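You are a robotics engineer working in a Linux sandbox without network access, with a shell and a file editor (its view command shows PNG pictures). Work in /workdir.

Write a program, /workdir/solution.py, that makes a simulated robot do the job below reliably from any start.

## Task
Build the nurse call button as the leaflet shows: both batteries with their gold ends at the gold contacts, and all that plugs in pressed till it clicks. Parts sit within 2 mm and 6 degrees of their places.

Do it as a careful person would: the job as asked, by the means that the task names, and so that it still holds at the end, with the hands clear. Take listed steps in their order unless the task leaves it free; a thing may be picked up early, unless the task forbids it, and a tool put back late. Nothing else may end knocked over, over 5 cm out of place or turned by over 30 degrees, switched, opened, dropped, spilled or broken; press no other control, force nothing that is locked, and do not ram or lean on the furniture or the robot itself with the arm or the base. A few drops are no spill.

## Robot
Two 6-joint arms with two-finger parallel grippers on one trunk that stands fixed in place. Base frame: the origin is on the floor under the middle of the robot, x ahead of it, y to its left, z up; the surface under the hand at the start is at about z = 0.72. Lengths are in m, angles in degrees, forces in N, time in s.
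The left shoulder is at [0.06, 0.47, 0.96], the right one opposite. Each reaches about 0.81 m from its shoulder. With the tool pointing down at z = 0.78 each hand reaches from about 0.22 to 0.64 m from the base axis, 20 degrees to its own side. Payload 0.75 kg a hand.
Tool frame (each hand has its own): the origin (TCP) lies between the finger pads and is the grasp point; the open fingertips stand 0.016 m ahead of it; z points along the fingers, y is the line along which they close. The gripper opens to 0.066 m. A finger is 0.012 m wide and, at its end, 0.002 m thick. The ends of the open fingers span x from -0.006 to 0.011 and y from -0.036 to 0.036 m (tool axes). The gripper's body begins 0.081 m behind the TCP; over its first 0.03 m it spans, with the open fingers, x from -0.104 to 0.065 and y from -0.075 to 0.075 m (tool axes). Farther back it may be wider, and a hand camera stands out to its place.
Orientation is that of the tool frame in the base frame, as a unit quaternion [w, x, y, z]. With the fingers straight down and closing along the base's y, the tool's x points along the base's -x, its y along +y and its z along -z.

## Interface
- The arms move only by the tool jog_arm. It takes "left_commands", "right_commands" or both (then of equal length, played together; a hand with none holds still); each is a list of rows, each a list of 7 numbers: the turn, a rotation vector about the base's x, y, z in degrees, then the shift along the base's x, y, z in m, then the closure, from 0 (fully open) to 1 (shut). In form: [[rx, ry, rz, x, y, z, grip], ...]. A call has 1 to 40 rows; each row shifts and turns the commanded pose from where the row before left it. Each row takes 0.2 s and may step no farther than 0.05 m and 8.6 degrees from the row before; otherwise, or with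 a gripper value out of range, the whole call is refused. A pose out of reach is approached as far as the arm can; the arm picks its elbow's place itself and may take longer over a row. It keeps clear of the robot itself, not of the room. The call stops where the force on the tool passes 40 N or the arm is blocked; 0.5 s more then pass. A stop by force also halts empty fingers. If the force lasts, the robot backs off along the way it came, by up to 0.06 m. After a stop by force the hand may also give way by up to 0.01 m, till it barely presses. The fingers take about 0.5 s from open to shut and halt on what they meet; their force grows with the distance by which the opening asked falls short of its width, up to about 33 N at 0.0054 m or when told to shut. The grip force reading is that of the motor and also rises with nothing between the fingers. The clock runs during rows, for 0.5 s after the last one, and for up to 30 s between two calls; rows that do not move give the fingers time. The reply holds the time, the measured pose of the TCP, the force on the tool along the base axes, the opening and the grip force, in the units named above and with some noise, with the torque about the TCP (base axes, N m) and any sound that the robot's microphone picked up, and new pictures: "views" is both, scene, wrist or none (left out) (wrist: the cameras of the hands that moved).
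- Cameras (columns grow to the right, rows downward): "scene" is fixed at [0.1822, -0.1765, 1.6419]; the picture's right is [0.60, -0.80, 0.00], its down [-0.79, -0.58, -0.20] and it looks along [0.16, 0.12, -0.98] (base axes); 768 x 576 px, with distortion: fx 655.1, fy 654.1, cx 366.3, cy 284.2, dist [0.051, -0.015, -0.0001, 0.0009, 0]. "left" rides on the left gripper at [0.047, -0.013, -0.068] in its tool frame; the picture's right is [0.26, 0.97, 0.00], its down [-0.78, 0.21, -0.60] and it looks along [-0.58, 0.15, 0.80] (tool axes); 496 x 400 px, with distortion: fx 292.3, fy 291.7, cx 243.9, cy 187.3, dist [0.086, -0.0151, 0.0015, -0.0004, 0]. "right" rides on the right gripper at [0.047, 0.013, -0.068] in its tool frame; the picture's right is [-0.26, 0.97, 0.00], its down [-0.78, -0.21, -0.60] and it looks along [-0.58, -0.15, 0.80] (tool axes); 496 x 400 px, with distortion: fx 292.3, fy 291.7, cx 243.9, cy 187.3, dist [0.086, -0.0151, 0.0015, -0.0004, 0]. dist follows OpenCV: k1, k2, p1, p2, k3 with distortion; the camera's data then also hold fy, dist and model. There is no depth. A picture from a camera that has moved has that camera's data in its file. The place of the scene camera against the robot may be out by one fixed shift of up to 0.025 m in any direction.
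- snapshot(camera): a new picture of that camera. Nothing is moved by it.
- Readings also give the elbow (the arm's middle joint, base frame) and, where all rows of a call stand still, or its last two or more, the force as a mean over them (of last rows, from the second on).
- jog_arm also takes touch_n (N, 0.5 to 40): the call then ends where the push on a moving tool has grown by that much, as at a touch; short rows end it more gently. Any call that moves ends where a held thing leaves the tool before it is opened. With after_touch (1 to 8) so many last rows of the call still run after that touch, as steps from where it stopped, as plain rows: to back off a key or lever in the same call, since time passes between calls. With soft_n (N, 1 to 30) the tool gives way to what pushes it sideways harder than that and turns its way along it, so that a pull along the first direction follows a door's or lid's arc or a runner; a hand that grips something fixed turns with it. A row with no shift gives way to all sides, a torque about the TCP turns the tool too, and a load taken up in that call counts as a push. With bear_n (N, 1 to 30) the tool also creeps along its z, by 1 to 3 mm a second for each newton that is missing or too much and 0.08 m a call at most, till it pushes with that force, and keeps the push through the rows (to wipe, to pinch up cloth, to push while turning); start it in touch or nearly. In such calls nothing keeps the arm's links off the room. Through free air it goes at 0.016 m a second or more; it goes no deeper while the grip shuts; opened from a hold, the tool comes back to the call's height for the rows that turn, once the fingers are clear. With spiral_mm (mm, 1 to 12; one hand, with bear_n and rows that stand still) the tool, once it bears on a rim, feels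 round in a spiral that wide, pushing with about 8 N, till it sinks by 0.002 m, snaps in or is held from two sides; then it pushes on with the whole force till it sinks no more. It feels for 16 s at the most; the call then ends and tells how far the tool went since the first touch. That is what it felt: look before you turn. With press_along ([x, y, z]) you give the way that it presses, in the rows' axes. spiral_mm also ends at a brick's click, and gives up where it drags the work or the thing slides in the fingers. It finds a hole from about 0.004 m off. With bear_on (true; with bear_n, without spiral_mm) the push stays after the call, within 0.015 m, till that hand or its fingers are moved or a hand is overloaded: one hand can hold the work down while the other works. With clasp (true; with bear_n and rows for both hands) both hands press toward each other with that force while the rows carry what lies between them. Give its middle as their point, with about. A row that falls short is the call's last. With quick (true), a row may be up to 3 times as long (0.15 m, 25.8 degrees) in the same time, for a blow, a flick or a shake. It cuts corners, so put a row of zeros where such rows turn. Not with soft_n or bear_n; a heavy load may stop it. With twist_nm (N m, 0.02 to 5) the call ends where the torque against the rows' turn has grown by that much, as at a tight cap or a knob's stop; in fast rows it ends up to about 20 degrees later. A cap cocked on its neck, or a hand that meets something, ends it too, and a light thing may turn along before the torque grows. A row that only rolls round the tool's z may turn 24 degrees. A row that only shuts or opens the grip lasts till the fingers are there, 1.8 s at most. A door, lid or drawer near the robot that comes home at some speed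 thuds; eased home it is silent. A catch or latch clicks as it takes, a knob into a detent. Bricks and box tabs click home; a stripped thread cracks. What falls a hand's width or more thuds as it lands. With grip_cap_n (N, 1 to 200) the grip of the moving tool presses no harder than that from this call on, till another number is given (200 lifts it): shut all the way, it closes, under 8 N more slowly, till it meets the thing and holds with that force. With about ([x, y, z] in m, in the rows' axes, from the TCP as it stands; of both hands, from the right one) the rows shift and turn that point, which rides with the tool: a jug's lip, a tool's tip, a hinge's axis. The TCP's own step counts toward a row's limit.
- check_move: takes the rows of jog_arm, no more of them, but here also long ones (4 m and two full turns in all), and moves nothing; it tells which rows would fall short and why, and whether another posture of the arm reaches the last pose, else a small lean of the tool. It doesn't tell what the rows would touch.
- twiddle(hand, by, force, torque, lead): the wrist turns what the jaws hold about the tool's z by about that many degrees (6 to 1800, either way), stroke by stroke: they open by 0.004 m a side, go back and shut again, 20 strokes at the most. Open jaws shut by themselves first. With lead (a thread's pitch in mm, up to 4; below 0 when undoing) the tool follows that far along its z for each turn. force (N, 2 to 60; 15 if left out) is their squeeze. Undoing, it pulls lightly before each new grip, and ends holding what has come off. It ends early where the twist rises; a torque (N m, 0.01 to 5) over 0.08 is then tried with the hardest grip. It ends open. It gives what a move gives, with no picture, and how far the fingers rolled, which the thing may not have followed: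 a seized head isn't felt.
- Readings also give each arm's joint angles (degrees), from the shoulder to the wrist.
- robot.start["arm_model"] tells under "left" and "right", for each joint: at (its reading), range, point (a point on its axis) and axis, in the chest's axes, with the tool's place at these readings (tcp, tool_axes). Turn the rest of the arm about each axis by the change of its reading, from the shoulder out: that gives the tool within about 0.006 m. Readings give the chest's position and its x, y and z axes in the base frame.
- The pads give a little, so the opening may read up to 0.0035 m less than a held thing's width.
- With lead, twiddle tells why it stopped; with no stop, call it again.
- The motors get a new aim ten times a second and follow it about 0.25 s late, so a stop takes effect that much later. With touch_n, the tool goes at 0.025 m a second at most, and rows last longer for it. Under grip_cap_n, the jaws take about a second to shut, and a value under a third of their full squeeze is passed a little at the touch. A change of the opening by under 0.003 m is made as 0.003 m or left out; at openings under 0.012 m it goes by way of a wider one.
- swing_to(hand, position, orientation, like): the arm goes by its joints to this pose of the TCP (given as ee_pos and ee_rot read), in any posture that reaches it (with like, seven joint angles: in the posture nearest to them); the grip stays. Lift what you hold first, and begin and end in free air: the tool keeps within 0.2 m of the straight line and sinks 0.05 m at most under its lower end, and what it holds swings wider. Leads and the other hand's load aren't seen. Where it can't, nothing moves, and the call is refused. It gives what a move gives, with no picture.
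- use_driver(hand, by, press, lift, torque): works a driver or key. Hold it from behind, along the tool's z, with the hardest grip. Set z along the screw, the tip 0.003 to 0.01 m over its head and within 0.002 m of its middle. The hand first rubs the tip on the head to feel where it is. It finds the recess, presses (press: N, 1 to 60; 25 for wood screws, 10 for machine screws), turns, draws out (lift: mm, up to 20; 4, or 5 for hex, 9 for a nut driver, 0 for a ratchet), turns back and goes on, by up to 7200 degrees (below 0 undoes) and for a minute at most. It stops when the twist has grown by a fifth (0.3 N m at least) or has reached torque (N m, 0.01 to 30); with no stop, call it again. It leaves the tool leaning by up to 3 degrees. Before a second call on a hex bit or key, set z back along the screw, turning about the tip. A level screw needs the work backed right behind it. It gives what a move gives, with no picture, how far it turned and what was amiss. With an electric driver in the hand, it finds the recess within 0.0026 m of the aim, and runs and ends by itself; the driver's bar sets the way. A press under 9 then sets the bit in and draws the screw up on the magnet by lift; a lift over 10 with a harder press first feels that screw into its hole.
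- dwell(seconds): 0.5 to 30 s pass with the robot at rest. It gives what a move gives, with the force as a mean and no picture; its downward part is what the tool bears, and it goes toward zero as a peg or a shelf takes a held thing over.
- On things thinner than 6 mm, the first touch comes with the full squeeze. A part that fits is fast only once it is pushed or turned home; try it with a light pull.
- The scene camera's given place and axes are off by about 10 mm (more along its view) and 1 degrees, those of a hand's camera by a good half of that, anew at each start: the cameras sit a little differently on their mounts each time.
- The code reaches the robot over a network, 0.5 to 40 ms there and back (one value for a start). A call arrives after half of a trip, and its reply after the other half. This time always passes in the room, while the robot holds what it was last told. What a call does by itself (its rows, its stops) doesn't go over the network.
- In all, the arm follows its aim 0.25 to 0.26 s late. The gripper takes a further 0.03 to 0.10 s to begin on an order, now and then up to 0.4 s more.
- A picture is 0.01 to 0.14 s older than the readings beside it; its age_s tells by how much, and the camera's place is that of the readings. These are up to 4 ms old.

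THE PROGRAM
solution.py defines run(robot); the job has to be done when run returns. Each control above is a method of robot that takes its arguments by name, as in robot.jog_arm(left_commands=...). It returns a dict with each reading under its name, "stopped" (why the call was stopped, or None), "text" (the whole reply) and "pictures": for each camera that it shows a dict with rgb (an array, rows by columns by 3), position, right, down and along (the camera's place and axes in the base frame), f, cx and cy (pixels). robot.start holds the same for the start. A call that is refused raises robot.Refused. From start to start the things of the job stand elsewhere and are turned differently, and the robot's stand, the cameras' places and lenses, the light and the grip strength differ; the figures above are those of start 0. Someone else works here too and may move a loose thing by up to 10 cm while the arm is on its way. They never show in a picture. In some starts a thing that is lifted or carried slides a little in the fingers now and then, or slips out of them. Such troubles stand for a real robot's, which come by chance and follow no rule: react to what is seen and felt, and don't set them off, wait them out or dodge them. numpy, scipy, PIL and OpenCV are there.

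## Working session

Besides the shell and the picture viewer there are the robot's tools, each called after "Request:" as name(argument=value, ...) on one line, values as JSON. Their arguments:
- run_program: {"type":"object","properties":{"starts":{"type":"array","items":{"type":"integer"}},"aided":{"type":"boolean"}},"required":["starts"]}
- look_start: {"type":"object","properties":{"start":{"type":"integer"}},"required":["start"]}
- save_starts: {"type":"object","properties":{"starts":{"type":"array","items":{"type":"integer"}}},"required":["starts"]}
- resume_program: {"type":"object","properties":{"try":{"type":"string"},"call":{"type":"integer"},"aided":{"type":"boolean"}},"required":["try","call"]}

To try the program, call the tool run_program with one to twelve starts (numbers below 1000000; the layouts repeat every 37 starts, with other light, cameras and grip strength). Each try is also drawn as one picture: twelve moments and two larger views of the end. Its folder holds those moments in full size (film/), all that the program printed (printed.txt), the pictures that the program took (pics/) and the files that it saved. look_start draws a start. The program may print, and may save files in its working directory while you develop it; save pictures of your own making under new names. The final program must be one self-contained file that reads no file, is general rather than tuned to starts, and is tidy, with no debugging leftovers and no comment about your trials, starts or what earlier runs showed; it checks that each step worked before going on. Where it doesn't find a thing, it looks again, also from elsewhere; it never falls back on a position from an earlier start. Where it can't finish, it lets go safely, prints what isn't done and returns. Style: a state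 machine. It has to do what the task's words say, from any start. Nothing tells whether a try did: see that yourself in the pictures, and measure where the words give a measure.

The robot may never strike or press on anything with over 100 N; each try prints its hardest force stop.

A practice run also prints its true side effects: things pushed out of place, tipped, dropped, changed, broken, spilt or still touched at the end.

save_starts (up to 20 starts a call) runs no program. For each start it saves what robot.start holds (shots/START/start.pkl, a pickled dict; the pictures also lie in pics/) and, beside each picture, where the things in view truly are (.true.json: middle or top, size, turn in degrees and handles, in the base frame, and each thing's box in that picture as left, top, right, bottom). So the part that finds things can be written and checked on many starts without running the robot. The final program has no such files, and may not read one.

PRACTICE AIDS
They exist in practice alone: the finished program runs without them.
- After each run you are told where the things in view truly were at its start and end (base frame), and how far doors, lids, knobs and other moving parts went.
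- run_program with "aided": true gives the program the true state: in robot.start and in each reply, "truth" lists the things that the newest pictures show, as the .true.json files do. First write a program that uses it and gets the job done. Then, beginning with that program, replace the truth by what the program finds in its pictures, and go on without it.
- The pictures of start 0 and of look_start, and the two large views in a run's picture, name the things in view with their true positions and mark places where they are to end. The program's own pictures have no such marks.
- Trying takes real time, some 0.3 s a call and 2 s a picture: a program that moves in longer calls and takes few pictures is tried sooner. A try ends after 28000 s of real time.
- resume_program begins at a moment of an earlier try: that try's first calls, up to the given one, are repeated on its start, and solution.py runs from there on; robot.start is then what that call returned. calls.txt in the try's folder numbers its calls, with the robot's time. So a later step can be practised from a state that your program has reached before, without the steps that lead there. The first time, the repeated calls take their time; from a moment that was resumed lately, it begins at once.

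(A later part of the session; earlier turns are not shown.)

```bash
cd /workdir && cat src/k_*.py src/g_*.py
```

```text
# ---------------------------------------------------------------- the job

MOST_SETBACKS = 16
GRIP_FORCES, FINGERTIP_FORCES = (4, 8, 12, 16, 19, 22, 25, 27), (5, 10, 15, 19, 23, 26, 29, 32)
PRESS_OPENING = 8 * MM
# Where a part is aimed at one attempt after the other, in the tool's axes; a hand's camera judges x least well.
AIMS = np.array([(0, 0, 0), (-0.7, 0, 0), (1.2, 0, 0), (-1.6, 0, 0), (0, 1, 0), (0, -1, 0)]) * MM


def on_rim(heights):
    """Whether three steps of force have not brought a part any deeper."""
    return len(heights) == 4 and heights[0] - heights[-1] < 0.9 * MM and heights[-1] > -2.2 * MM


def too_high(heights):
    """Whether after three steps of force the fingertips are still too high for a part that is in its place."""
    return len(heights) > 3 and heights[-1] > 5.5 * MM


class Job:
    """The state machine. Each state is a method that returns the next one; any Trouble leads to `recover`."""

    def __init__(self, robot):
        self.rig = Rig(robot)
        self.scene, self.random = Scene(self.rig), np.random.default_rng(0)
        self.arm, self.part, self.grip, self.target, self.direct = self.rig.arms[0], None, None, None, True
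        self.setbacks = self.relays = self.misses = self.touches = 0
        self.surveyed = self.perched = False
        self.cover = self.scene.parts[-1].host
        self.to_inspect = self.scene.parts[:self.scene.parts.index(self.cover)]

    def run(self):
        state = self.get_ready
        while state:
            try:
                state = state()
            except Trouble as trouble:
                print(f"Setback: {trouble}.")
                self.setbacks += 1
                if isinstance(trouble, Slip) and self.arm.held:
                    self.lose()
                state = self.recover if self.setbacks <= MOST_SETBACKS else self.finish

    # ---- states

    def get_ready(self):
        for arm in self.rig.arms:
            self.scene.view(arm, self.rig.robot.start["pictures"][arm.side])
        return self.find_board

    def find_board(self):
        """Looks from above; failing that, again with the arms drawn back, and then with the hands' cameras."""
        camera = ("scene", "scene", "left", "right")[self.setbacks % 4]
        for arm in self.rig.arms if self.setbacks else ():
            arm.anchor(parking(arm))
        mat = find_work_board(View(self.rig.call("snapshot", camera=camera)["pictures"][camera]))
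        if mat is None:
            raise Trouble(f"the {camera} camera does not show the work board")
        self.scene.begin(mat)
        return self.survey

    def survey(self):
        """Each hand looks over its half of the work board, which also shows how its joint readings err."""
        scene, votes = self.scene, 0
        for arm, side in zip(self.rig.arms, (-1, 1)):
            tied = 0
            for x, y, distance in ((0.2, -0.05, 0.29), (0.1, -0.11, 0.24), (0.02, 0, 0.19)):
                view = self.observe(apply(scene.pose(scene.mat), (side * x, y, 0)), distance, arms=[arm], tries=30)
                if any(view.tied):
                    tied, votes = tied + 1, votes + leaflet_votes(scene, view)
                    place_leaflet(scene, votes)
                    review(scene, view)
            if not tied:
                raise Trouble(f"the {arm.side} hand does not find the work board")
        self.surveyed = True
        return self.next_part

    def next_part(self):
        """Takes up the leaflet's next part; before the cover, each part that it will hide is checked once more."""
        part = next((part for part in self.scene.parts if not part.seated), None)
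        inspect = part is self.cover and len(self.to_inspect) > 0
        if inspect:
            part = self.to_inspect.pop(0)
            part.seated = False
        if part is not self.part or inspect:
            self.part, self.setbacks, self.relays, self.touches = part, 0, 0, 0
        return self.finish if part is None else self.inspect if inspect else self.examine if part.known else self.search

    def search(self):
        """Looks over the field for the part, first round the place where it last was."""
        scene, part = self.scene, self.part
        grid = apply(scene.pose(scene.mat), FIELD_GRID[5::10, 5::10])
        unseen = np.ones(grid.shape[:2])
        if part in scene.belief.value:
            unseen += 8 * np.exp(-(norm(grid - scene.centre(part)) / 0.1) ** 2)
        for glance in range(8):
            best = cv2.GaussianBlur(unseen, (0, 0), 3, borderType=cv2.BORDER_CONSTANT).argmax()
            view = self.observe(grid.reshape(-1, 3)[best], 0.21, self.askew(0.25))
            review(scene, view, sought=part if glance + self.setbacks > 2 else None)
            if part.known:
                return self.examine
            unseen[view.sees(grid.reshape(-1, 3), scene.bodies(), 25).reshape(unseen.shape)] *= 0.05
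        part.ruled_out.clear()
        self.setbacks += 2
        raise Trouble(f"the {part.name} is nowhere to be seen")

    def examine(self):
        """Looks at the part from nearby, and from two more sides where its attitude is not plain."""
        scene, part = self.scene, self.part
        spot, distance = scene.centre(part), 0.125 + part.radius
        views = [self.observe(spot, distance, self.askew(0.12 * min(self.setbacks, 3)))]
        part.known = locate(scene, part, views, spot, LIKELY)
        T = scene.pose(part)
        if part.known and (part.shiny or not part.sure or tilt(T) > 20 * DEG):
            lying = 20 * DEG < tilt(T) < 160 * DEG
            axis = np.cross(UP, T[:3, 1]) + 0.1 * T[:3, 2] if part.shiny else T[:3, 2 if lying else 0]
            views += [self.observe(scene.centre(part), distance, UP + side * unit(axis * (1, 1, 0))) for side in (-0.85, 0.85)]
            part.known = locate(scene, part, views, scene.centre(part), (LIKELY + FOUND) / 2)
        if not part.known:
            part.ruled_out.append(spot)
            review(scene, views[0])
            raise Trouble(f"the {part.name} is not where it was")
        scene.track(views[-1], part)
        review(scene, views[0], part)
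        return self.decide

    def decide(self):
        """Is the part home, in its place but askew or not yet pushed home, or still to be fetched?"""
        part = self.part
        aside, height, lean, turn = self.offset()
        part.clicked &= aside < 6 * MM
        if part.clicked:
            part.seated = abs(turn) < 3.2 * DEG or not part.topples or self.touches >= 3
        elif not part.clicks:
            part.seated = aside < 1.6 * MM and height < 2 * MM and max(lean, abs(turn)) < 4 * DEG
        elif aside < 3 * MM and height < part.entry and max(lean, abs(turn)) < 15 * DEG and not self.perched:
            if self.touches < 4:
                return self.press
            part.seated = height < 2 * MM
        return self.next_part if part.seated else self.plan

    def plan(self):
        """Chooses hand and grip: straight to the part's place, or by way of a rest where it can be taken anew."""
        scene, part = self.scene, self.part
        luck = functools.partial(self.random.exponential, 0.4 * min(self.setbacks, 5))
        doubt, detour = 0 if part.flat or part.clicked else 2.5, 2 + 4 * self.relays
        carry = Carry(scene, part, scene.seat(part) @ part.alike, lambda tools: aslant(part, tools) + doubt, luck)
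        self.direct, self.touches = True, self.touches + 1 if part.clicked else 0
        if carry.cost > detour + 3 and not part.clicked:
            targets, fees = rests(scene, part)
            relay = Carry(scene, part, targets, lambda tools: fees + detour, luck, carry.cost)
            if relay.arm:
                carry, self.direct = relay, False
        if not carry.arm:
            raise Trouble(f"no hand can take the {part.name} as it lies")
        self.arm, self.grip, self.misses, self.perched = carry.arm, carry.grip, 0, False
        scene.belief.value[part] = scene.pose(part) @ carry.spin
        return self.pick

    def pick(self):
        scene, part, arm, grip = self.scene, self.part, self.arm, self.grip

        def above(height):
            return raised(scene.pose(part) @ grip.tool, height)

        top = apply(scene.pose(part), part.points)[:, 2].max() - apply(above(0), FINGERTIP)[2]
        arm.opening = WIDEST
        travel(scene, arm, above(top + 0.035))
        self.watch()
        openings = [gaping(grip, slack * MM) for slack in (7, 5, 3.5)]
        arm.opening = next((o for o in openings if clearance(scene.obstacles(part), above(0), o) > MM), openings[-1])
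        arm.move(above(top + 0.007))
        self.watch()
        arm.settle(above(top + 0.003), 0.9 * MM)
        arm.move(above(0), 0.004)
        if norm(arm.settle(above(0), 0.6 * MM, 5)) > 3 * MM:
            raise Trouble(f"the fingers do not get round the {part.name}")
        arm.grip(max(grip.width - 7 * MM, 0))
        scene.take(arm, part, grip)
        if not self.holding():
            self.release()
            raise Trouble(f"the fingers did not close on the {part.name} as they should")
        if part.clicked:
            return self.straighten
        arm.rise(0.03)
        return self.deliver

    def straighten(self):
        """Turns a part that has clicked in askew, without lifting it."""
        scene, part = self.scene, self.part
        try:
            self.arm.move(nudge(scene.pose(part), np.r_[0, 0, 0, -UP * self.offset()[3]]) @ inv(scene.belief.value[part]))
        finally:
            self.release()
        return self.check

    def deliver(self):
        """Chooses where the part goes, as it now sits in the hand."""
        scene, part, arm = self.scene, self.part, self.arm
        self.watch()
        hold, opening, bodies = inv(scene.belief.value[part]), gaping(self.grip, 1.5 * MM), scene.obstacles(part)
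        if self.direct and self.misses < len(AIMS):
            tools = scene.seat(part) @ part.alike @ hold
            index, _ = best_pose(arm, tools, opening, bodies, aslant(part, tools))
            if index is not None:
                self.target = part.alike[index]
                return self.approach
        targets, fees = rests(scene, part)
        index, _ = best_pose(arm, targets @ hold, opening, bodies, fees, 400)
        if index is None:
            raise Trouble(f"there is no place to set the {part.name} down")
        self.target = inv(scene.pose(scene.mat)) @ targets[index]
        return self.set_down

    def set_down(self):
        scene, arm = self.scene, self.arm

        def above(height):
            return raised(scene.pose(scene.mat) @ self.target, height) @ inv(scene.belief.value[self.part])

        travel(scene, arm, above(0.015))
        self.watch()
        arm.settle(above(0.004), MM, 3)
        arm.press(above(0), (2,), lambda heights: False)
        self.release()
        self.relays += 1
        self.setbacks += 1
        return self.examine

    def approach(self):
        travel(self.scene, self.arm, self.over_place(self.part.entry + 0.028))
        self.watch()
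        return self.insert

    def insert(self):
        """Lines the part up with its place and pushes it in; where it meets the rim, aims anew."""
        part, arm = self.part, self.arm
        arm.move(self.over_place(part.entry + 0.005), 0.006)
        self.watch()
        if norm(arm.settle(self.over_place(part.entry + 1.2 * MM), 0.35 * MM)[:2]) > 2.5 * MM:
            self.misses += 1
            raise Trouble(f"the {part.name} cannot be lined up with its place")
        forces = (3, 6) if not part.clicks else GRIP_FORCES[:5] if part.topples else GRIP_FORCES
        missed = self.push(self.over_place(min(part.entry - 2.5 * MM, 3.5 * MM) * part.clicks), forces, on_rim)
        if not part.clicked and not missed:
            self.watch()
            missed = self.offset()[1] > min(part.entry * 0.7 if part.clicks else 3 * MM, 4.5 * MM)
        if part.clicked or not missed:
            self.release()
            return self.check
        self.misses += 1
        if self.misses == len(AIMS):
            raise Trouble(f"the {part.name} does not go in")
        return self.insert

    def press(self):
        """Pushes the part home with the fingertips."""
        scene, part = self.scene, self.part
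        x = (0, 0.55, -0.45)[self.touches % 3] * part.radius * (not part.topples)
        top = part.points[norm(part.points[:, :2]) > 0.49 * PRESS_OPENING, 2].max()
        touches = np.array([grip.tool for grip in grips(0, (x / MM, 0, top / MM), range(0, 360, 15), lean=54)])
        tools, bodies = scene.seat(part) @ touches, scene.obstacles(part)
        (index, _), arm = min(((best_pose(arm, tools, PRESS_OPENING, bodies, aslant(part, tools), 200), arm)
                               for arm in self.rig.arms), key=lambda option: option[0][1])
        self.touches += 1
        if index is None:
            raise Trouble(f"no hand can press the {part.name}")
        height = max(self.offset()[1], 0)
        self.arm, arm.opening = arm, PRESS_OPENING
        travel(scene, arm, raised(tools[index], height + 0.018))
        scene.look(arm)
        arm.settle(raised(scene.seat(part) @ touches[index], height + 0.007), 0.6 * MM)
        self.perched = self.push(scene.seat(part) @ touches[index], FINGERTIP_FORCES, too_high) and not part.clicked
        arm.rise(0.03)
        if self.perched:
            scene.put(part, raised(scene.seat(part), part.entry), spread(1.5, 4), part.host)
            raise Trouble(f"the {part.name} stands too high to be pushed home")
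        return self.check

    def check(self):
        """Looks whether the part that the hand has just left sits in its place."""
        self.arm.grip(WIDEST, 0.03)
        return self.decide if self.seen_in_place(self.scene.look(self.arm)) else self.inspect

    def inspect(self):
        """The same from above, and if need be from other sides."""
        part = self.part
        if part.clicked:
            self.scene.put(part, self.scene.seat(part), spread(0.5, 1), part.host)
        for slant in (0, 0.25, 0.35):
            if self.seen_in_place(self.observe(self.scene.centre(part), 0.11 + part.radius, self.askew(slant))):
                return self.decide
        return self.examine

    def recover(self):
        """Gets the hand clear of the work and takes the job up again."""
        if not self.surveyed:
            return self.find_board
        arm = self.arm
        if arm.held and arm.held.clicked:
            self.scene.let_go(arm.held)
        if not arm.held and arm.opening < arm.gap - 2 * MM:
            arm.grip(min(arm.gap + 6 * MM, WIDEST))
        low = self.scene.pose(self.scene.mat)[2, 3] + 0.06 - apply(arm.tool(), FINGERTIP)[2]
        if low > 0:
            arm.rise(min(low, 0.015) if arm.held else low)
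        return self.deliver if arm.held else self.next_part

    def finish(self):
        for step in (self.put_away, *[functools.partial(park, self.scene, arm) for arm in self.rig.arms]):
            for _ in range(3 * self.surveyed):
                try:
                    step()
                    break
                except Trouble as trouble:
                    print(f"Setback: {trouble}.")
        left = [part.name for part in self.scene.parts if not part.seated]
        silent = [part.name for part in self.scene.parts if part.seated and part.clicks and not part.clicked]
        print(f"Not done: {', '.join(left)} not fitted." if left else "The call button is built.")
        if silent:
            print(f"Not sure: no click was heard from {', '.join(silent)}.")

    # ---- steps that the states share

    def observe(self, spot, distance, direction=UP, arms=None, tries=4):
        self.arm, tool = vantage(self.scene, arms or self.rig.arms, spot, distance, direction)
        self.arm.opening = WIDEST
        travel(self.scene, self.arm, tool)
        return self.scene.survey(self.arm, tries)

    def askew(self, amount):
        return UP + self.random.normal(0, amount, 3) * (1, 1, 0)

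    def watch(self):
        """Looks where the part is now, before the fingers or between them."""
        scene, part = self.scene, self.part
        if part.holder and not self.holding(4 * MM):
            raise Slip(f"the {part.name} is no longer in the hand")
        view = scene.look(self.arm)
        for amount in (0.7, 4):
            if part.holder:
                scene.slide(part, amount)
            else:
                scene.belief.loosen(part, spread((amount, amount, amount / 3), (0, 0, amount)))
            if scene.track(view, part, 10).good:
                return
        if not part.holder:
            raise Trouble(f"the {part.name} is not where it was")

    def seen_in_place(self, view):
        scene, part = self.scene, self.part
        home = part.clicked or not part.clicks
        height = 0 if home else np.clip(self.offset()[1], 0, part.entry)
        noise = spread((0.6, 0.6, 1 if part.clicked else 2), (1.5, 1.5, 4) if home else 3)
        scene.put(part, raised(scene.seat(part), height), noise, part.host)
        part.flat = part.sure = False
        return scene.track(view, part, 10).good

    def holding(self, tolerance=2.2 * MM):
        return abs(self.arm.gap + 1.1 * MM - self.grip.width) < tolerance

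    def offset(self):
        """How far the part is beside and above its place, and how far it leans and is turned from it."""
        part, T = self.part, self.scene.pose(self.part)
        seats = self.scene.seat(part) @ part.alike
        seat = seats[np.argmax((seats[:, :3, :3] * T[:3, :3]).sum((1, 2)))]
        shift = apply(T - seat, part.centre)
        turn = seat[:3, :3].T @ gap(T, seat)[3:]
        if len(part.alike) > 4:
            turn -= unit(rotvec(part.alike[1])) * (unit(rotvec(part.alike[1])) @ turn)
        turn = seat[:3, :3] @ turn
        return norm(shift[:2]), shift[2], norm(turn[:2]), turn[2]

    def over_place(self, height):
        """The tool's pose that holds the part so high over its place."""
        scene, part = self.scene, self.part
        return raised(scene.seat(part) @ self.target, height) @ inv(scene.belief.value[part]) @ pose(AIMS[self.misses])

    def push(self, T, forces, stuck):
        """Pushes until there is a click or the heights show the part to be `stuck`, which is returned."""
        clicks = self.rig.clicks
        try:
            return stuck(self.arm.press(T, forces, lambda heights: self.rig.clicks > clicks or stuck(heights)))
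        finally:
            self.part.clicked |= self.rig.clicks > clicks
            self.scene.jostle()

    def release(self):
        self.scene.let_go(self.part)
        self.arm.grip(gaping(self.grip, 2.5 * MM))
        self.arm.rise(0.032)

    def lose(self):
        """Takes a part that has left the fingers to lie below them."""
        scene, part = self.scene, self.part
        centre, turn = scene.centre(part), scene.pose(part)[:3, :3]
        centre[2] = min(centre[2], Ground(scene, part).rest(part, centre, turn)[0])
        scene.put(part, pose(centre - turn @ part.centre, turn), spread(5, 5))

    def put_away(self):
        if self.arm.held:
            self.direct = False
            self.deliver()()


def run(robot):
    Job(robot).run()


# ---------------------------------------------------------------- the parts, their places and how to hold them

class Grip:
    """A way to hold a part: the tool's pose in the part's frame, its fingertips `depth` beyond `point` (mm)."""

    def __init__(self, width, point, turn, depth, cost):
        self.tool = pose(np.array(point) * MM - turn @ (FINGERTIP - UP * depth * MM), turn)
        self.width, self.cost = width * MM, cost


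def grips(width, point, yaws=(0,), rolls=(0,), lean=171, depth=0.0, cost=0.0):
    """Grips that close across the part's side, leaning up to `lean` degrees from its axis."""
    return [Grip(width, point, rot_z(yaw * DEG) @ rot_y(pitch * DEG) @ rot_x(roll * DEG) @ DOWN,
                 max(depth, 2 * abs(np.sin(pitch * DEG))), cost + (roll / 3.8) ** 2)
            for yaw in yaws for pitch in range(-lean, lean + 10, 9) for roll in rolls]


def end_grips(height, yaws=(0,)):
    """Grips that close on the part's top and foot."""
    return [Grip(height, (0, 0, height / 2), rot_z(yaw * DEG) @ rot_x(roll * DEG) @ DOWN, 3, 1.5)
            for yaw in yaws for roll in (-90, 90)]


def turns(count, rot=rot_z):
    return np.array([pose(turn=rot(2 * np.pi * k / count)) for k in range(count)])


class Thing:
    """Something on the table. A part also has its place in a host, the turns that leave it the same, its grips,
    how far above its place it first meets the host (mm), whether it clicks in and whether it may topple."""

    def __init__(self, name, solids, host=None, place=(0, 0, 0), alike=turns(1), holds=(), entry=0, clicks=True,
                 topples=True):
        self.name, self.solids, self.host, self.alike, self.grips = name, solids, host, alike, holds
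        self.place, self.entry, self.clicks, self.topples = pose(np.array(place) * MM), entry * MM, clicks, topples
        self.points = skin(solids, 4 * MM) if holds else skin(solids[:1], 40 * MM)
        self.centre = (self.points.min(0) + self.points.max(0)) / 2
        self.radius = norm(self.points - self.centre).max()
        self.paints = sorted({solid.paint for solid in solids[:2] if solid.style in (PLAIN, SHINY)} - {PAINT["hole"]})
        self.shiny = solids[0].style == SHINY
        self.known, self.flat, self.sure, self.holder, self.seated = False, True, False, None, False
        self.clicked, self.ruled_out = False, []


def job_things():
    """The work board, the leaflet, the back, and the parts in the leaflet's order."""
    rolls, square, top = (-9, -5, 0, 5, 9), (0, 90, 180, 270), BOARD_TOP
    mat = Thing("work board", MAT)
    back = Thing("back", BACK, mat)
    board_grips = [grip for x in (-24, -12, 0, 12, 24)
                   for grip in grips(36, (x, 0, 1), (0, 180), (-4, 0, 4), 45, 3, (x / 25) ** 2)]
    board_grips += grips(7, (-11, 0, 5), range(0, 360, 15), lean=45, depth=1, cost=2)
    board_grips += grips(6, (17, 0, 5), square, (-5, 0, 5), 45, 1, 2.5)
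    board_grips += grips(12, (40.5, -5, 5), (0, 180), (-5, 0, 5), 45, 1, 4)
    board = Thing("circuit board", BOARD, back, (-29, 0, 10), turns(1), board_grips, 6, clicks=False, topples=False)
    cover_grips = [grip for x in (-54, -36, -18, 0, 18, 36, 54)
                   for grip in grips(58, (x, 0, 19), (0, 180), rolls, 45, 2, (x / 25) ** 2)]
    cover = Thing("cover", COVER, back, (0, 0, PLATE), turns(1), cover_grips, 16, topples=False)
    return [
        mat, Thing("leaflet", LEAFLET, mat), back, board,
        Thing("buzzer", BUZZER, board, (-11, 0, top), turns(24), grips(16, (0, 0, 6)) + end_grips(12), 6),
        Thing("lamp", LAMP, board, (-35, 0, top), turns(24), grips(13, (0, 0, 5)) + end_grips(14), 6),
        Thing("radio", RADIO, board, (40.5, -5, top), turns(2),
              grips(20, (0, 0, 6), (0,), rolls) + grips(12, (0, 0, 6), (90,), rolls) + end_grips(12, (0, 90)), 6),
        Thing("switch", SWITCH, board, (17, 0, top), turns(4), grips(14, (0, 0, 5.5), (0,), rolls) + end_grips(14), 6),
        *[Thing("battery", BATTERY, back, (53, y, 16), turns(36, rot_x),
                grips(14, (0, 0, 0), (0, 180), lean=72, depth=2) + grips(50, (0, 0, 0), (90, 270), lean=0, depth=3, cost=2),
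                11.5, topples=False) for y in (12.5, -12.5)],
        cover,
        Thing("lens", LENS, cover, (-64.3, 0, COVER_TOP - 5), turns(24), grips(18, (0, 0, 10), depth=0.5) + end_grips(17), 5),
        Thing("key", KEY, cover, (-12, 0, COVER_TOP - 5), turns(24), grips(36, (0, 0, 11), depth=0.5) + end_grips(17), 5)]
```

```bash
cd /workdir && cat src/j_*.py src/h_*.py src/e_*.py
```

```text
# ---------------------------------------------------------------- choosing poses and ways

BODY_POINTS = skin(HAND_BODY, 14 * MM)
BOUND_POINTS, BOUND_CORNERS = skin(HAND_BOUNDS, 20 * MM), skin(HAND_BOUNDS, 1)
LOOK_TURNS = np.array([pose(turn=rot_z(yaw * DEG) @ rot_y(pitch * DEG) @ rot_x(roll * DEG) @ DOWN)
                       for yaw in range(0, 360, 15) for pitch in range(-50, 51, 10) for roll in range(-24, 25, 12)])
HEADROOM = 0.038


@functools.lru_cache(maxsize=64)
def hand_points(opening_mm):
    """Points on the hand, and the room that each needs beyond itself."""
    fingers = finger_solids(opening_mm * MM)
    points = np.vstack([skin(fingers[::2], 3 * MM), skin(fingers[1::2], 10 * MM), BODY_POINTS])
    return points, 0.4 * MM + 0.05 * norm((points - FINGERTIP) * (1, 0.5, 1))


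def on_platform(points, berth):
    return ((points[..., 0] < PLATFORM_FRONT + berth) & (points[..., 2] < PLATFORM_TOP + berth)).any(-1)


def barred(arm, q):
    """Whether these joint readings would bring the hand too near the robot's own platform."""
    return on_platform(apply(arm_pose(arm.shoulder, q + sag(q)), BOUND_POINTS), arm.berth)


def lean(tools):
    return np.pi - tilt(tools)


def strain(arm, tools):
    """What it costs the arm to hold these tool poses; infinite where it can't."""
    q = arm.solve(tools)
    room = np.minimum(q - JOINT_LOW, JOINT_HIGH - q) / DEG
    cost = (np.clip(1 - room / (10, 6, 10, 50, 15, 15), 0, 1) ** 2 * (1, 4, 2, 2, 1, 1)).sum(-1)
    slant = np.arccos(np.clip(-tools[..., 2, :3] @ arm.belief.value[arm.mount][:3, 2], -1, 1))
    cost += (lean(tools) / (35 * DEG)) ** 2 + (np.maximum(slant - 40 * DEG, 0) / (15 * DEG)) ** 2
    corners = BOUND_CORNERS @ tools[..., :3, :3].swapaxes(-1, -2) + tools[..., None, :3, 3]
    fine = (room > 0).all(-1) & (lean(tools) < 60 * DEG) & ~on_platform(corners, -15 * MM)
    return np.where(fine, cost + 0.3 * (q[..., 5] / np.pi) ** 2, np.inf)


def clearance(bodies, tool, opening, lifts=(0, 0.008, 0.02, 0.04)):
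    """The room to spare for the hand at this pose and on its way down to it."""
    points, margin = hand_points(round(opening / MM))
    points = apply(tool, points)
    return (distances(bodies, np.vstack([points + UP * lift for lift in lifts])) - np.tile(margin, len(lifts))).min()


def cheapest(costs, extra, most, limit=np.inf):
    """The index with the least cost plus `extra(index)`, which is dear to reckon, and that sum."""
    best, least = None, limit
    for index in np.argsort(costs)[:most]:
        if costs[index] >= least:
            break
        total = costs[index] + extra(index)
        if total < least:
            best, least = index, total
    return best, least if best is not None else np.inf


def best_pose(arm, tools, opening, bodies, costs=0, most=24):
    """Which of these tool poses suits the arm best and leaves the hand room, and its cost."""
    def crowding(index):
        room = -1 if barred(arm, arm.solve(tools[index])) else clearance(bodies, tools[index], opening)
        return np.inf if room < 0 else 3 * max(1 - room / (5 * MM), 0) ** 2

    return cheapest(strain(arm, tools) + costs, crowding, most)


def gaping(grip, slack):
    return min(grip.width + 2 * slack, WIDEST)


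def aslant(part, tools):
    """What it costs to push a part home with these tool poses."""
    return (lean(tools) / (17 * DEG)) ** 2 * part.clicks


class Carry:
    """The cheapest plan to take a part to one of the `targets` with one hand and one grip. `fees` gives what each
    target costs with the tool at a given pose; `luck` shuffles the choice after a setback."""

    def __init__(self, scene, part, targets, fees, luck, limit=np.inf):
        bodies, sources = scene.obstacles(part), scene.pose(part) @ part.alike
        options, bounds, chosen = [], [], {}
        for arm in scene.rig.arms:
            for grip in part.grips:
                spins = luck(len(sources))
                picking = strain(arm, sources @ grip.tool) + spins
                if picking.min() < np.inf:
                    fee = fees(targets @ grip.tool) + grip.cost + luck(None)
                    options.append((arm, grip, spins, fee))
                    bounds.append(picking.min() + (strain(arm, targets @ grip.tool) + fee).min())

        def hindrance(index):
            arm, grip, spins, fee = options[index]
            source, cost = best_pose(arm, sources @ grip.tool, gaping(grip, 3.5 * MM), bodies, spins)
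            if source is None:
                return np.inf
            chosen[index] = arm, grip, part.alike[source]
            return cost + best_pose(arm, targets @ grip.tool, gaping(grip, 2 * MM), bodies, fee)[1] - bounds[index]

        index, self.cost = cheapest(np.array(bounds), hindrance, 400, limit)
        self.arm, self.grip, self.spin = chosen.get(index, (None,) * 3)


def free_spots(scene, part):
    """Places on the work board, well apart, where the part can be set down clear of everything else."""
    ground = Ground(scene, part)
    free = (np.abs(ground.height) < MM) & (FIELD_GRID[..., 1] < 0.06)
    room = cv2.distanceTransform(free.astype(np.uint8), cv2.DIST_L2, 5) * CELL - 0.8 * part.radius
    grid = apply(ground.frame, FIELD_GRID)
    score = np.where(room > 8 * MM, np.minimum(room, 0.03) - 0.05 * norm(grid - scene.seat(part)[:3, 3]), -np.inf)
    spots = []
    while score.max() > -np.inf and len(spots) < 14:
        spots.append(grid.reshape(-1, 3)[score.argmax()])
        score[norm(grid - spots[-1]) < 0.055] = -np.inf
    return spots


def rests(scene, part):
    """Poses in which the part may be set down for a new grip, and what it would cost to go on from each."""
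    bodies, seats, onward = scene.obstacles(part), scene.seat(part) @ part.alike, []
    for arm in scene.rig.arms:
        for grip in (grip for grip in part.grips if lean(grip.tool) < 46 * DEG and grip.cost < 4.5):
            tools = seats @ grip.tool
            onward.append((best_pose(arm, tools, gaping(grip, 2 * MM), bodies, aslant(part, tools) + grip.cost, 4)[1], arm, grip))
    onward = sorted(onward, key=lambda option: option[0])[:40]
    ways = [(np.eye(3), 0)]
    if part.topples and tilt(scene.pose(part)) > 20 * DEG:
        ways += [(rot(sign * angle * DEG), fee) for rot in (rot_x, rot_y) for sign in (-1, 1)
                 for angle, fee in ((14, 1.2), (90, 9))]
    targets, fees = [], []
    for spot in free_spots(scene, part):
        upright = pose(spot) @ turns(24)
        later = np.min([cost + strain(arm, upright[:, None] @ part.alike @ grip.tool).min(1) for cost, arm, grip in onward], 0)
        for turn, fee in ways:
            points = (part.points - part.centre) @ turn.T
            targets.append(upright @ pose(-turn @ part.centre - UP * points[:, 2].min(), turn))
            fees.append(np.minimum(later, 25) + fee)
    return np.vstack(targets), np.concatenate(fees)


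def vantage(scene, arms, spot, distance, direction=UP):
    """An arm and a pose for its tool from which its camera sees the spot, from about that distance and direction."""
    bodies, floor, options, costs = scene.obstacles(), scene.pose(scene.mat)[2, 3], [], []
    for arm in arms:
        mount = scene.belief.value[arm.mount]
        for aim, stretch in itertools.product((-0.25, 0), (1, 1.2, 1.5)):
            ray = mount[:3, :3] @ unit(np.array([0, aim, 1]))
            tools = LOOK_TURNS.copy()
            tools[:, :3, 3] = spot - tools[:, :3, :3] @ (mount[:3, 3] + ray * distance * stretch)
            askew = norm(tools[:, :3, :3] @ ray + unit(direction)) / 0.3
            cost = 0.4 * strain(arm, tools) + askew ** 2 + 4 * (stretch - 1) + 0.5 * norm(arm.solve(tools) - arm.joints)
            costs.append(np.where(tools[:, 2, 3] > floor + HEADROOM + 0.016, cost, np.inf))
            options += [(arm, tool) for tool in tools]

    def hindrance(index):
        arm, tool = options[index]
        eye, points = apply(tool, scene.belief.value[arm.mount][:3, 3]), apply(tool, hand_points(round(WIDEST / MM))[0])
        if barred(arm, arm.solve(tool)) or points[:, 2].min() < floor + HEADROOM or distances(bodies, points).min() < 0.016:
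            return np.inf
        return 6 * (cast(bodies, eye, unit(spot - eye)[None])[0][0] < norm(spot - eye) - 0.025)

    index, _ = cheapest(np.concatenate(costs), hindrance, 1500)
    if index is None:
        raise Trouble("no hand can look there")
    return options[index]


def parking(arm):
    return pose(arm.shoulder + (0.2, 0, -0.01), DOWN)


def between(a, b):
    """Joint readings from a to b that keep the wrist on a straight line and turn the hand evenly."""
    ends = [pose(apply(arm_pose(0, q), -HAND * UP) + HAND * UP) for q in (a, b)]
    count = int(max(norm(gap(*ends)) / 0.025, *np.abs(b - a) / (np.array([3.5, 3.5, 3.5, 6, 6, 7]) * DEG))) + 2
    path, straight = np.linspace(a, b, count), arm_joints(0, np.linspace(*ends, count))
    path[:, 4] = np.clip(path[:, 4] + (path - straight)[:, 1:3].sum(1), JOINT_LOW[4] - JOINT_SPARE[4], JOINT_HIGH[4] + JOINT_SPARE[4])
    path[:, :3] = straight[:, :3]
    return path


def route(scene, arm, goal):
    """Joint readings that take the tool to `goal`: up, across at a height that clears everything, and down."""
    here, floor = arm.tool(), scene.pose(scene.mat)[2, 3]
    points = hand_points(round(arm.opening / MM))[0][::2]
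    if arm.held:
        points = np.vstack([points, apply(scene.belief.value[arm.held], arm.held.points)])
    bodies = scene.obstacles(arm.held, *[part for part in scene.parts if part.seated and part.host is arm.held])
    lows = [apply(T, points)[:, 2].min() for T in (here, goal)]
    for height in max(floor + HEADROOM + 4 * MM, min(lows)) + np.array([0, 0.015, 0.03, 0.05, 0.08, 0.12, 0.16, 0.2]):
        ends = [raised(T, max(height - low, 0)) for T, low in zip((here, goal), lows)]
        across = between(*[arm.reach(T) for T in ends])
        swept = np.vstack([apply(arm.tool(q), points) for q in across])
        room = min(0.012, *(distances(bodies, apply(T, points)).min() - MM for T in ends))
        if (swept[:, 2].min() > floor + HEADROOM - 2 * MM and distances(bodies, swept).min() > max(room, 4 * MM)
                and not any(barred(arm, q) for q in across[1:-1])):
            down = [arm.reach(nudge(ends[1], gap(goal, ends[1]) * k / 4)) for k in range(5) if lows[1] < height]
            return arm.line(ends[0], 0.015) + list(across) + down
    raise Trouble(f"there is no free way for the {arm.side} arm")


def go(scene, arm, goal):
    if not arm.anchored:
        clear = max(scene.pose(scene.mat)[2, 3] + 0.09 - arm.tool()[2, 3], 0)
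        arm.rise(clear)
        arm.anchor(raised(arm.tool(), 0.01))
    arm.follow(route(scene, arm, goal))


def park(scene, arm):
    if norm(gap(parking(arm), arm.tool())[:3]) > 0.04:
        go(scene, arm, parking(arm))


def travel(scene, arm, goal):
    """Takes one arm's tool to `goal`, with the other arm out of the way."""
    for other in scene.rig.arms:
        if other is not arm:
            park(scene, other)
    go(scene, arm, goal)


# ---------------------------------------------------------------- keeping track of the scene

class Scene:
    """Where the things are. A loose thing's pose is kept in the base frame, a held one's in its hand's, and one
    that is fast in its host goes with the host."""

    def __init__(self, rig):
        self.rig, self.belief = rig, rig.belief
        self.things = job_things()
        self.mat, self.leaflet, self.back, *self.parts = self.things
        self.leaflet.place = pose(LEAFLET_PLACE)

    def fast(self, thing):
        return thing is self.leaflet or thing.seated and thing.clicks

    def pose(self, thing):
        if self.fast(thing):
            return self.seat(thing)
        return thing.holder.tool() @ self.belief.value[thing] if thing.holder else self.belief.value[thing]

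    def keys(self, thing):
        return self.keys(thing.host) if self.fast(thing) else [thing] + (thing.holder.keys[:-1] if thing.holder else [])

    def seat(self, part):
        return self.pose(part.host) @ part.place

    def centre(self, thing):
        return apply(self.pose(thing), thing.centre)

    def loose(self):
        return [part for part in self.parts if not part.seated and not part.holder]

    def bodies(self, *without):
        return [(t.solids, self.pose(t)) for t in self.things if t.known and t not in without] + [(PLATFORM, pose())]

    def obstacles(self, *without):
        return self.bodies(self.leaflet, *without) + [(KEEP_OUT, self.pose(self.leaflet))]

    def begin(self, mat):
        self.belief.define(self.mat, lambda: mat, [], spread((16, 16, 3), (0.1, 0.1, 1.5)))
        self.mat.known = self.leaflet.known = True
        self.put(self.back, mat, spread((0.7, 0.7, 0.1), (0.1, 0.1, 0.5)))

    def put(self, thing, T, noise, on=None):
        """Takes the thing to lie at T, as surely as `noise` says against the thing `on` which it rests."""
        on = on or self.mat
        local = inv(self.pose(on)) @ T
        self.let_go(thing)
        self.belief.define(thing, lambda: self.pose(on) @ local, self.keys(on), noise)
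        thing.known = True

    def take(self, arm, part, grip):
        """The part is now between the fingers, which have centred it and turned it to face them."""
        self.belief.define(part, lambda: inv(arm.tool()) @ self.pose(part), arm.keys[:-1] + [part], 0)
        tips = grip.tool @ pose(FINGERTIP)
        held = self.belief.value[part] @ tips
        self.belief.value[part] = nudge(held, gap(pose(FINGERTIP), held) * (0, 1, 0, 1, 0, 1)) @ inv(tips)
        part.holder, arm.held = arm, part
        self.slide(part, 1)

    def slide(self, part, amount):
        """Allows for the held part having slid or turned between the fingers, by about `amount` millimetres."""
        H = self.belief.value[part]
        lever = np.eye(6)
        lever[:3, 3:] = np.cross(np.eye(3), H[:3, 3] - FINGERTIP).T
        self.belief.loosen(part, lever @ spread((0.8, 0.25, 1), (0.3, 0.7, 0.4)) @ lever.T * amount ** 2)

    def let_go(self, part):
        if part.holder:
            self.belief.define(part, lambda: self.pose(part), self.keys(part), 0)
            part.holder.held = part.holder = None

    def jostle(self):
        """Allows for the work having shifted under a push."""
        for thing in (self.mat, self.back, self.parts[0]):
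            if thing.known and not thing.holder:
                self.belief.loosen(thing, spread((0.8, 0.8, 0.03), (0.02, 0.02, 0.25)))

    def view(self, arm, picture=None):
        view = View(picture or self.rig.call("snapshot", camera=arm.side)["pictures"][arm.side])
        view.arm, view.camera = arm, arm.camera()
        view.fingers = finger_solids(arm.gap)
        if arm.calibrations < 3 and arm.opening == WIDEST:
            arm.calibrations += self.calibrate(view)
        view.hide([(view.fingers, arm.tool())])
        return view

    def look(self, arm, tries=3):
        """A new picture, tied to the work board, the back and the circuit board on it."""
        view = self.view(arm)
        marks = [self.mat, self.back] + [part for part in self.parts if part.seated and not part.topples and part.radius > 0.04]
        view.tied = [self.track(view, thing, tries).good for thing in marks]
        view.local = inv(self.pose(self.mat)) @ view.camera
        return view

    def survey(self, arm, tries=4):
        """The same, made ready for finding parts by their colours."""
        view = self.look(arm, tries)
        arm.purple = view.read_colours(self.bodies(), arm.purple)
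        return view

    def measure(self, view, solids, others, locate, keys, tries, least=0.5, floor=0.15):
        """Fits solids to the picture, whose pose `locate` gives from the keys, and learns from it if they are there."""
        arm = view.arm
        camera = view.camera = arm.camera()
        frame, H = self.belief.linearise(lambda: camera @ inv(arm.camera()) @ locate(), {*arm.keys, *keys})
        doubt = H @ self.belief.cov @ H.T + spread(floor, 0.15)
        prior = np.linalg.inv(doubt)
        points = apply(frame @ solids[0].frame, CUBE * solids[0].half)
        draws = np.random.default_rng(0).multivariate_normal(np.zeros(6), doubt, max(tries, 8))
        blur = np.median([norm(view.project(apply(nudge(frame, d) @ inv(frame), points)) - view.project(points))
                          for d in draws])
        reaches = [reach for reach in (24, 14, 8) if reach < 4 * blur + 1] + [5, 3, 2]
        best = Fit(frame)
        for k in range(tries):
            result = fit(view, solids, others, frame, prior, reaches, start=nudge(frame, 1.5 * draws[k] * (k > 0)))
            best = max(best, result, key=lambda option: option.merit)
            if k >= blur - 4 and (best.support > 0.8 or not best.expected):
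                break
        step = gap(best.frame, frame)
        best.surprise = np.sqrt(step @ prior @ step)
        plain = best.support > 0.75 and best.found > 50
        best.good = best.support >= least and best.found >= 10 and (best.surprise < 6 or plain)
        if best.good:
            if best.surprise > 4:
                self.belief.doubt(H, step, prior)
            pull = best.information @ step + (prior @ step if best.surprise <= 4 else 0)
            self.belief.update(H, best.information, pull, spread(floor, 0.15))
            view.camera = arm.camera()
        return best

    def track(self, view, thing, tries=6):
        solids, own, floor = (MAT + BACK[:1], self.back, 0.8) if thing is self.mat else (thing.solids, thing, 0.15)
        others = self.bodies(thing, own) + [(view.fingers, view.arm.tool())]
        return self.measure(view, solids, others, lambda: self.pose(thing), self.keys(thing), tries, floor=floor)

    def calibrate(self, view):
        """Finds how the camera sits on its hand from the outlines of the open fingers."""
        arm = view.arm
        backdrop = [([box("table", 0, 0, (300, 310), 3000, 3000)], arm.camera())]
        return self.measure(view, view.fingers, backdrop, arm.tool, [], tries=40, least=0.75).good


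# ---------------------------------------------------------------- what is known, and how well

def moved(value, step):
    return nudge(value, step) if value.ndim == 2 else value + step


class Belief:
    """An extended Kalman filter over poses and joint errors, six numbers to a key."""

    def __init__(self):
        self.value, self.slot, self.cov = {}, {}, np.zeros((0, 0))

    def linearise(self, function, keys):
        """The pose that `function` gives now, and how it depends on the keys."""
        base, H = function(), np.zeros((6, len(self.cov)))
        for key in keys:
            kept = self.value[key]
            for i, step in enumerate(1e-5 * np.eye(6)):
                self.value[key] = moved(kept, step)
                H[:, self.slot[key].start + i] = gap(function(), base) / 1e-5
            self.value[key] = kept
        return base, H

    def define(self, key, function, keys, noise):
        """Makes `key` what `function` gives from `keys`, with new errors of covariance `noise`."""
        if key not in self.slot:
            self.slot[key] = slice(len(self.cov), len(self.cov) + 6)
            self.cov = np.pad(self.cov, (0, 6))
        self.value[key], H = self.linearise(function, keys)
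        slot, cross = self.slot[key], H @ self.cov
        self.cov[slot], self.cov[:, slot] = cross, cross.T
        self.cov[slot, slot] = cross @ H.T + noise

    def loosen(self, key, noise):
        self.cov[self.slot[key], self.slot[key]] += noise

    def fade(self, key, keep, sigma):
        """Lets an error that comes and goes forget all but the share `keep` of itself."""
        slot = self.slot[key]
        self.value[key] = self.value[key] * keep
        self.cov[slot] *= keep[:, None]
        self.cov[:, slot] *= keep
        self.loosen(key, np.diag((1 - keep ** 2) * sigma ** 2))

    def doubt(self, H, step, prior):
        """Widens the covariance along the errors that would explain a surprising measured `step`."""
        errors = self.cov @ H.T @ prior @ step
        self.cov += np.outer(errors, errors)

    def update(self, H, information, pull, floor):
        """Takes in a measurement in information form, trusted no better than the covariance `floor`."""
        soften = np.linalg.inv(np.eye(6) + information @ floor)
        information, pull = soften @ information, soften @ pull
        cross = self.cov @ H.T
        gain = cross @ np.linalg.inv(np.eye(6) + information @ H @ cross)
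        step = gain @ pull
        self.cov -= gain @ information @ cross.T
        self.cov = (self.cov + self.cov.T) / 2
        for key, slot in self.slot.items():
            self.value[key] = moved(self.value[key], step[slot])
```

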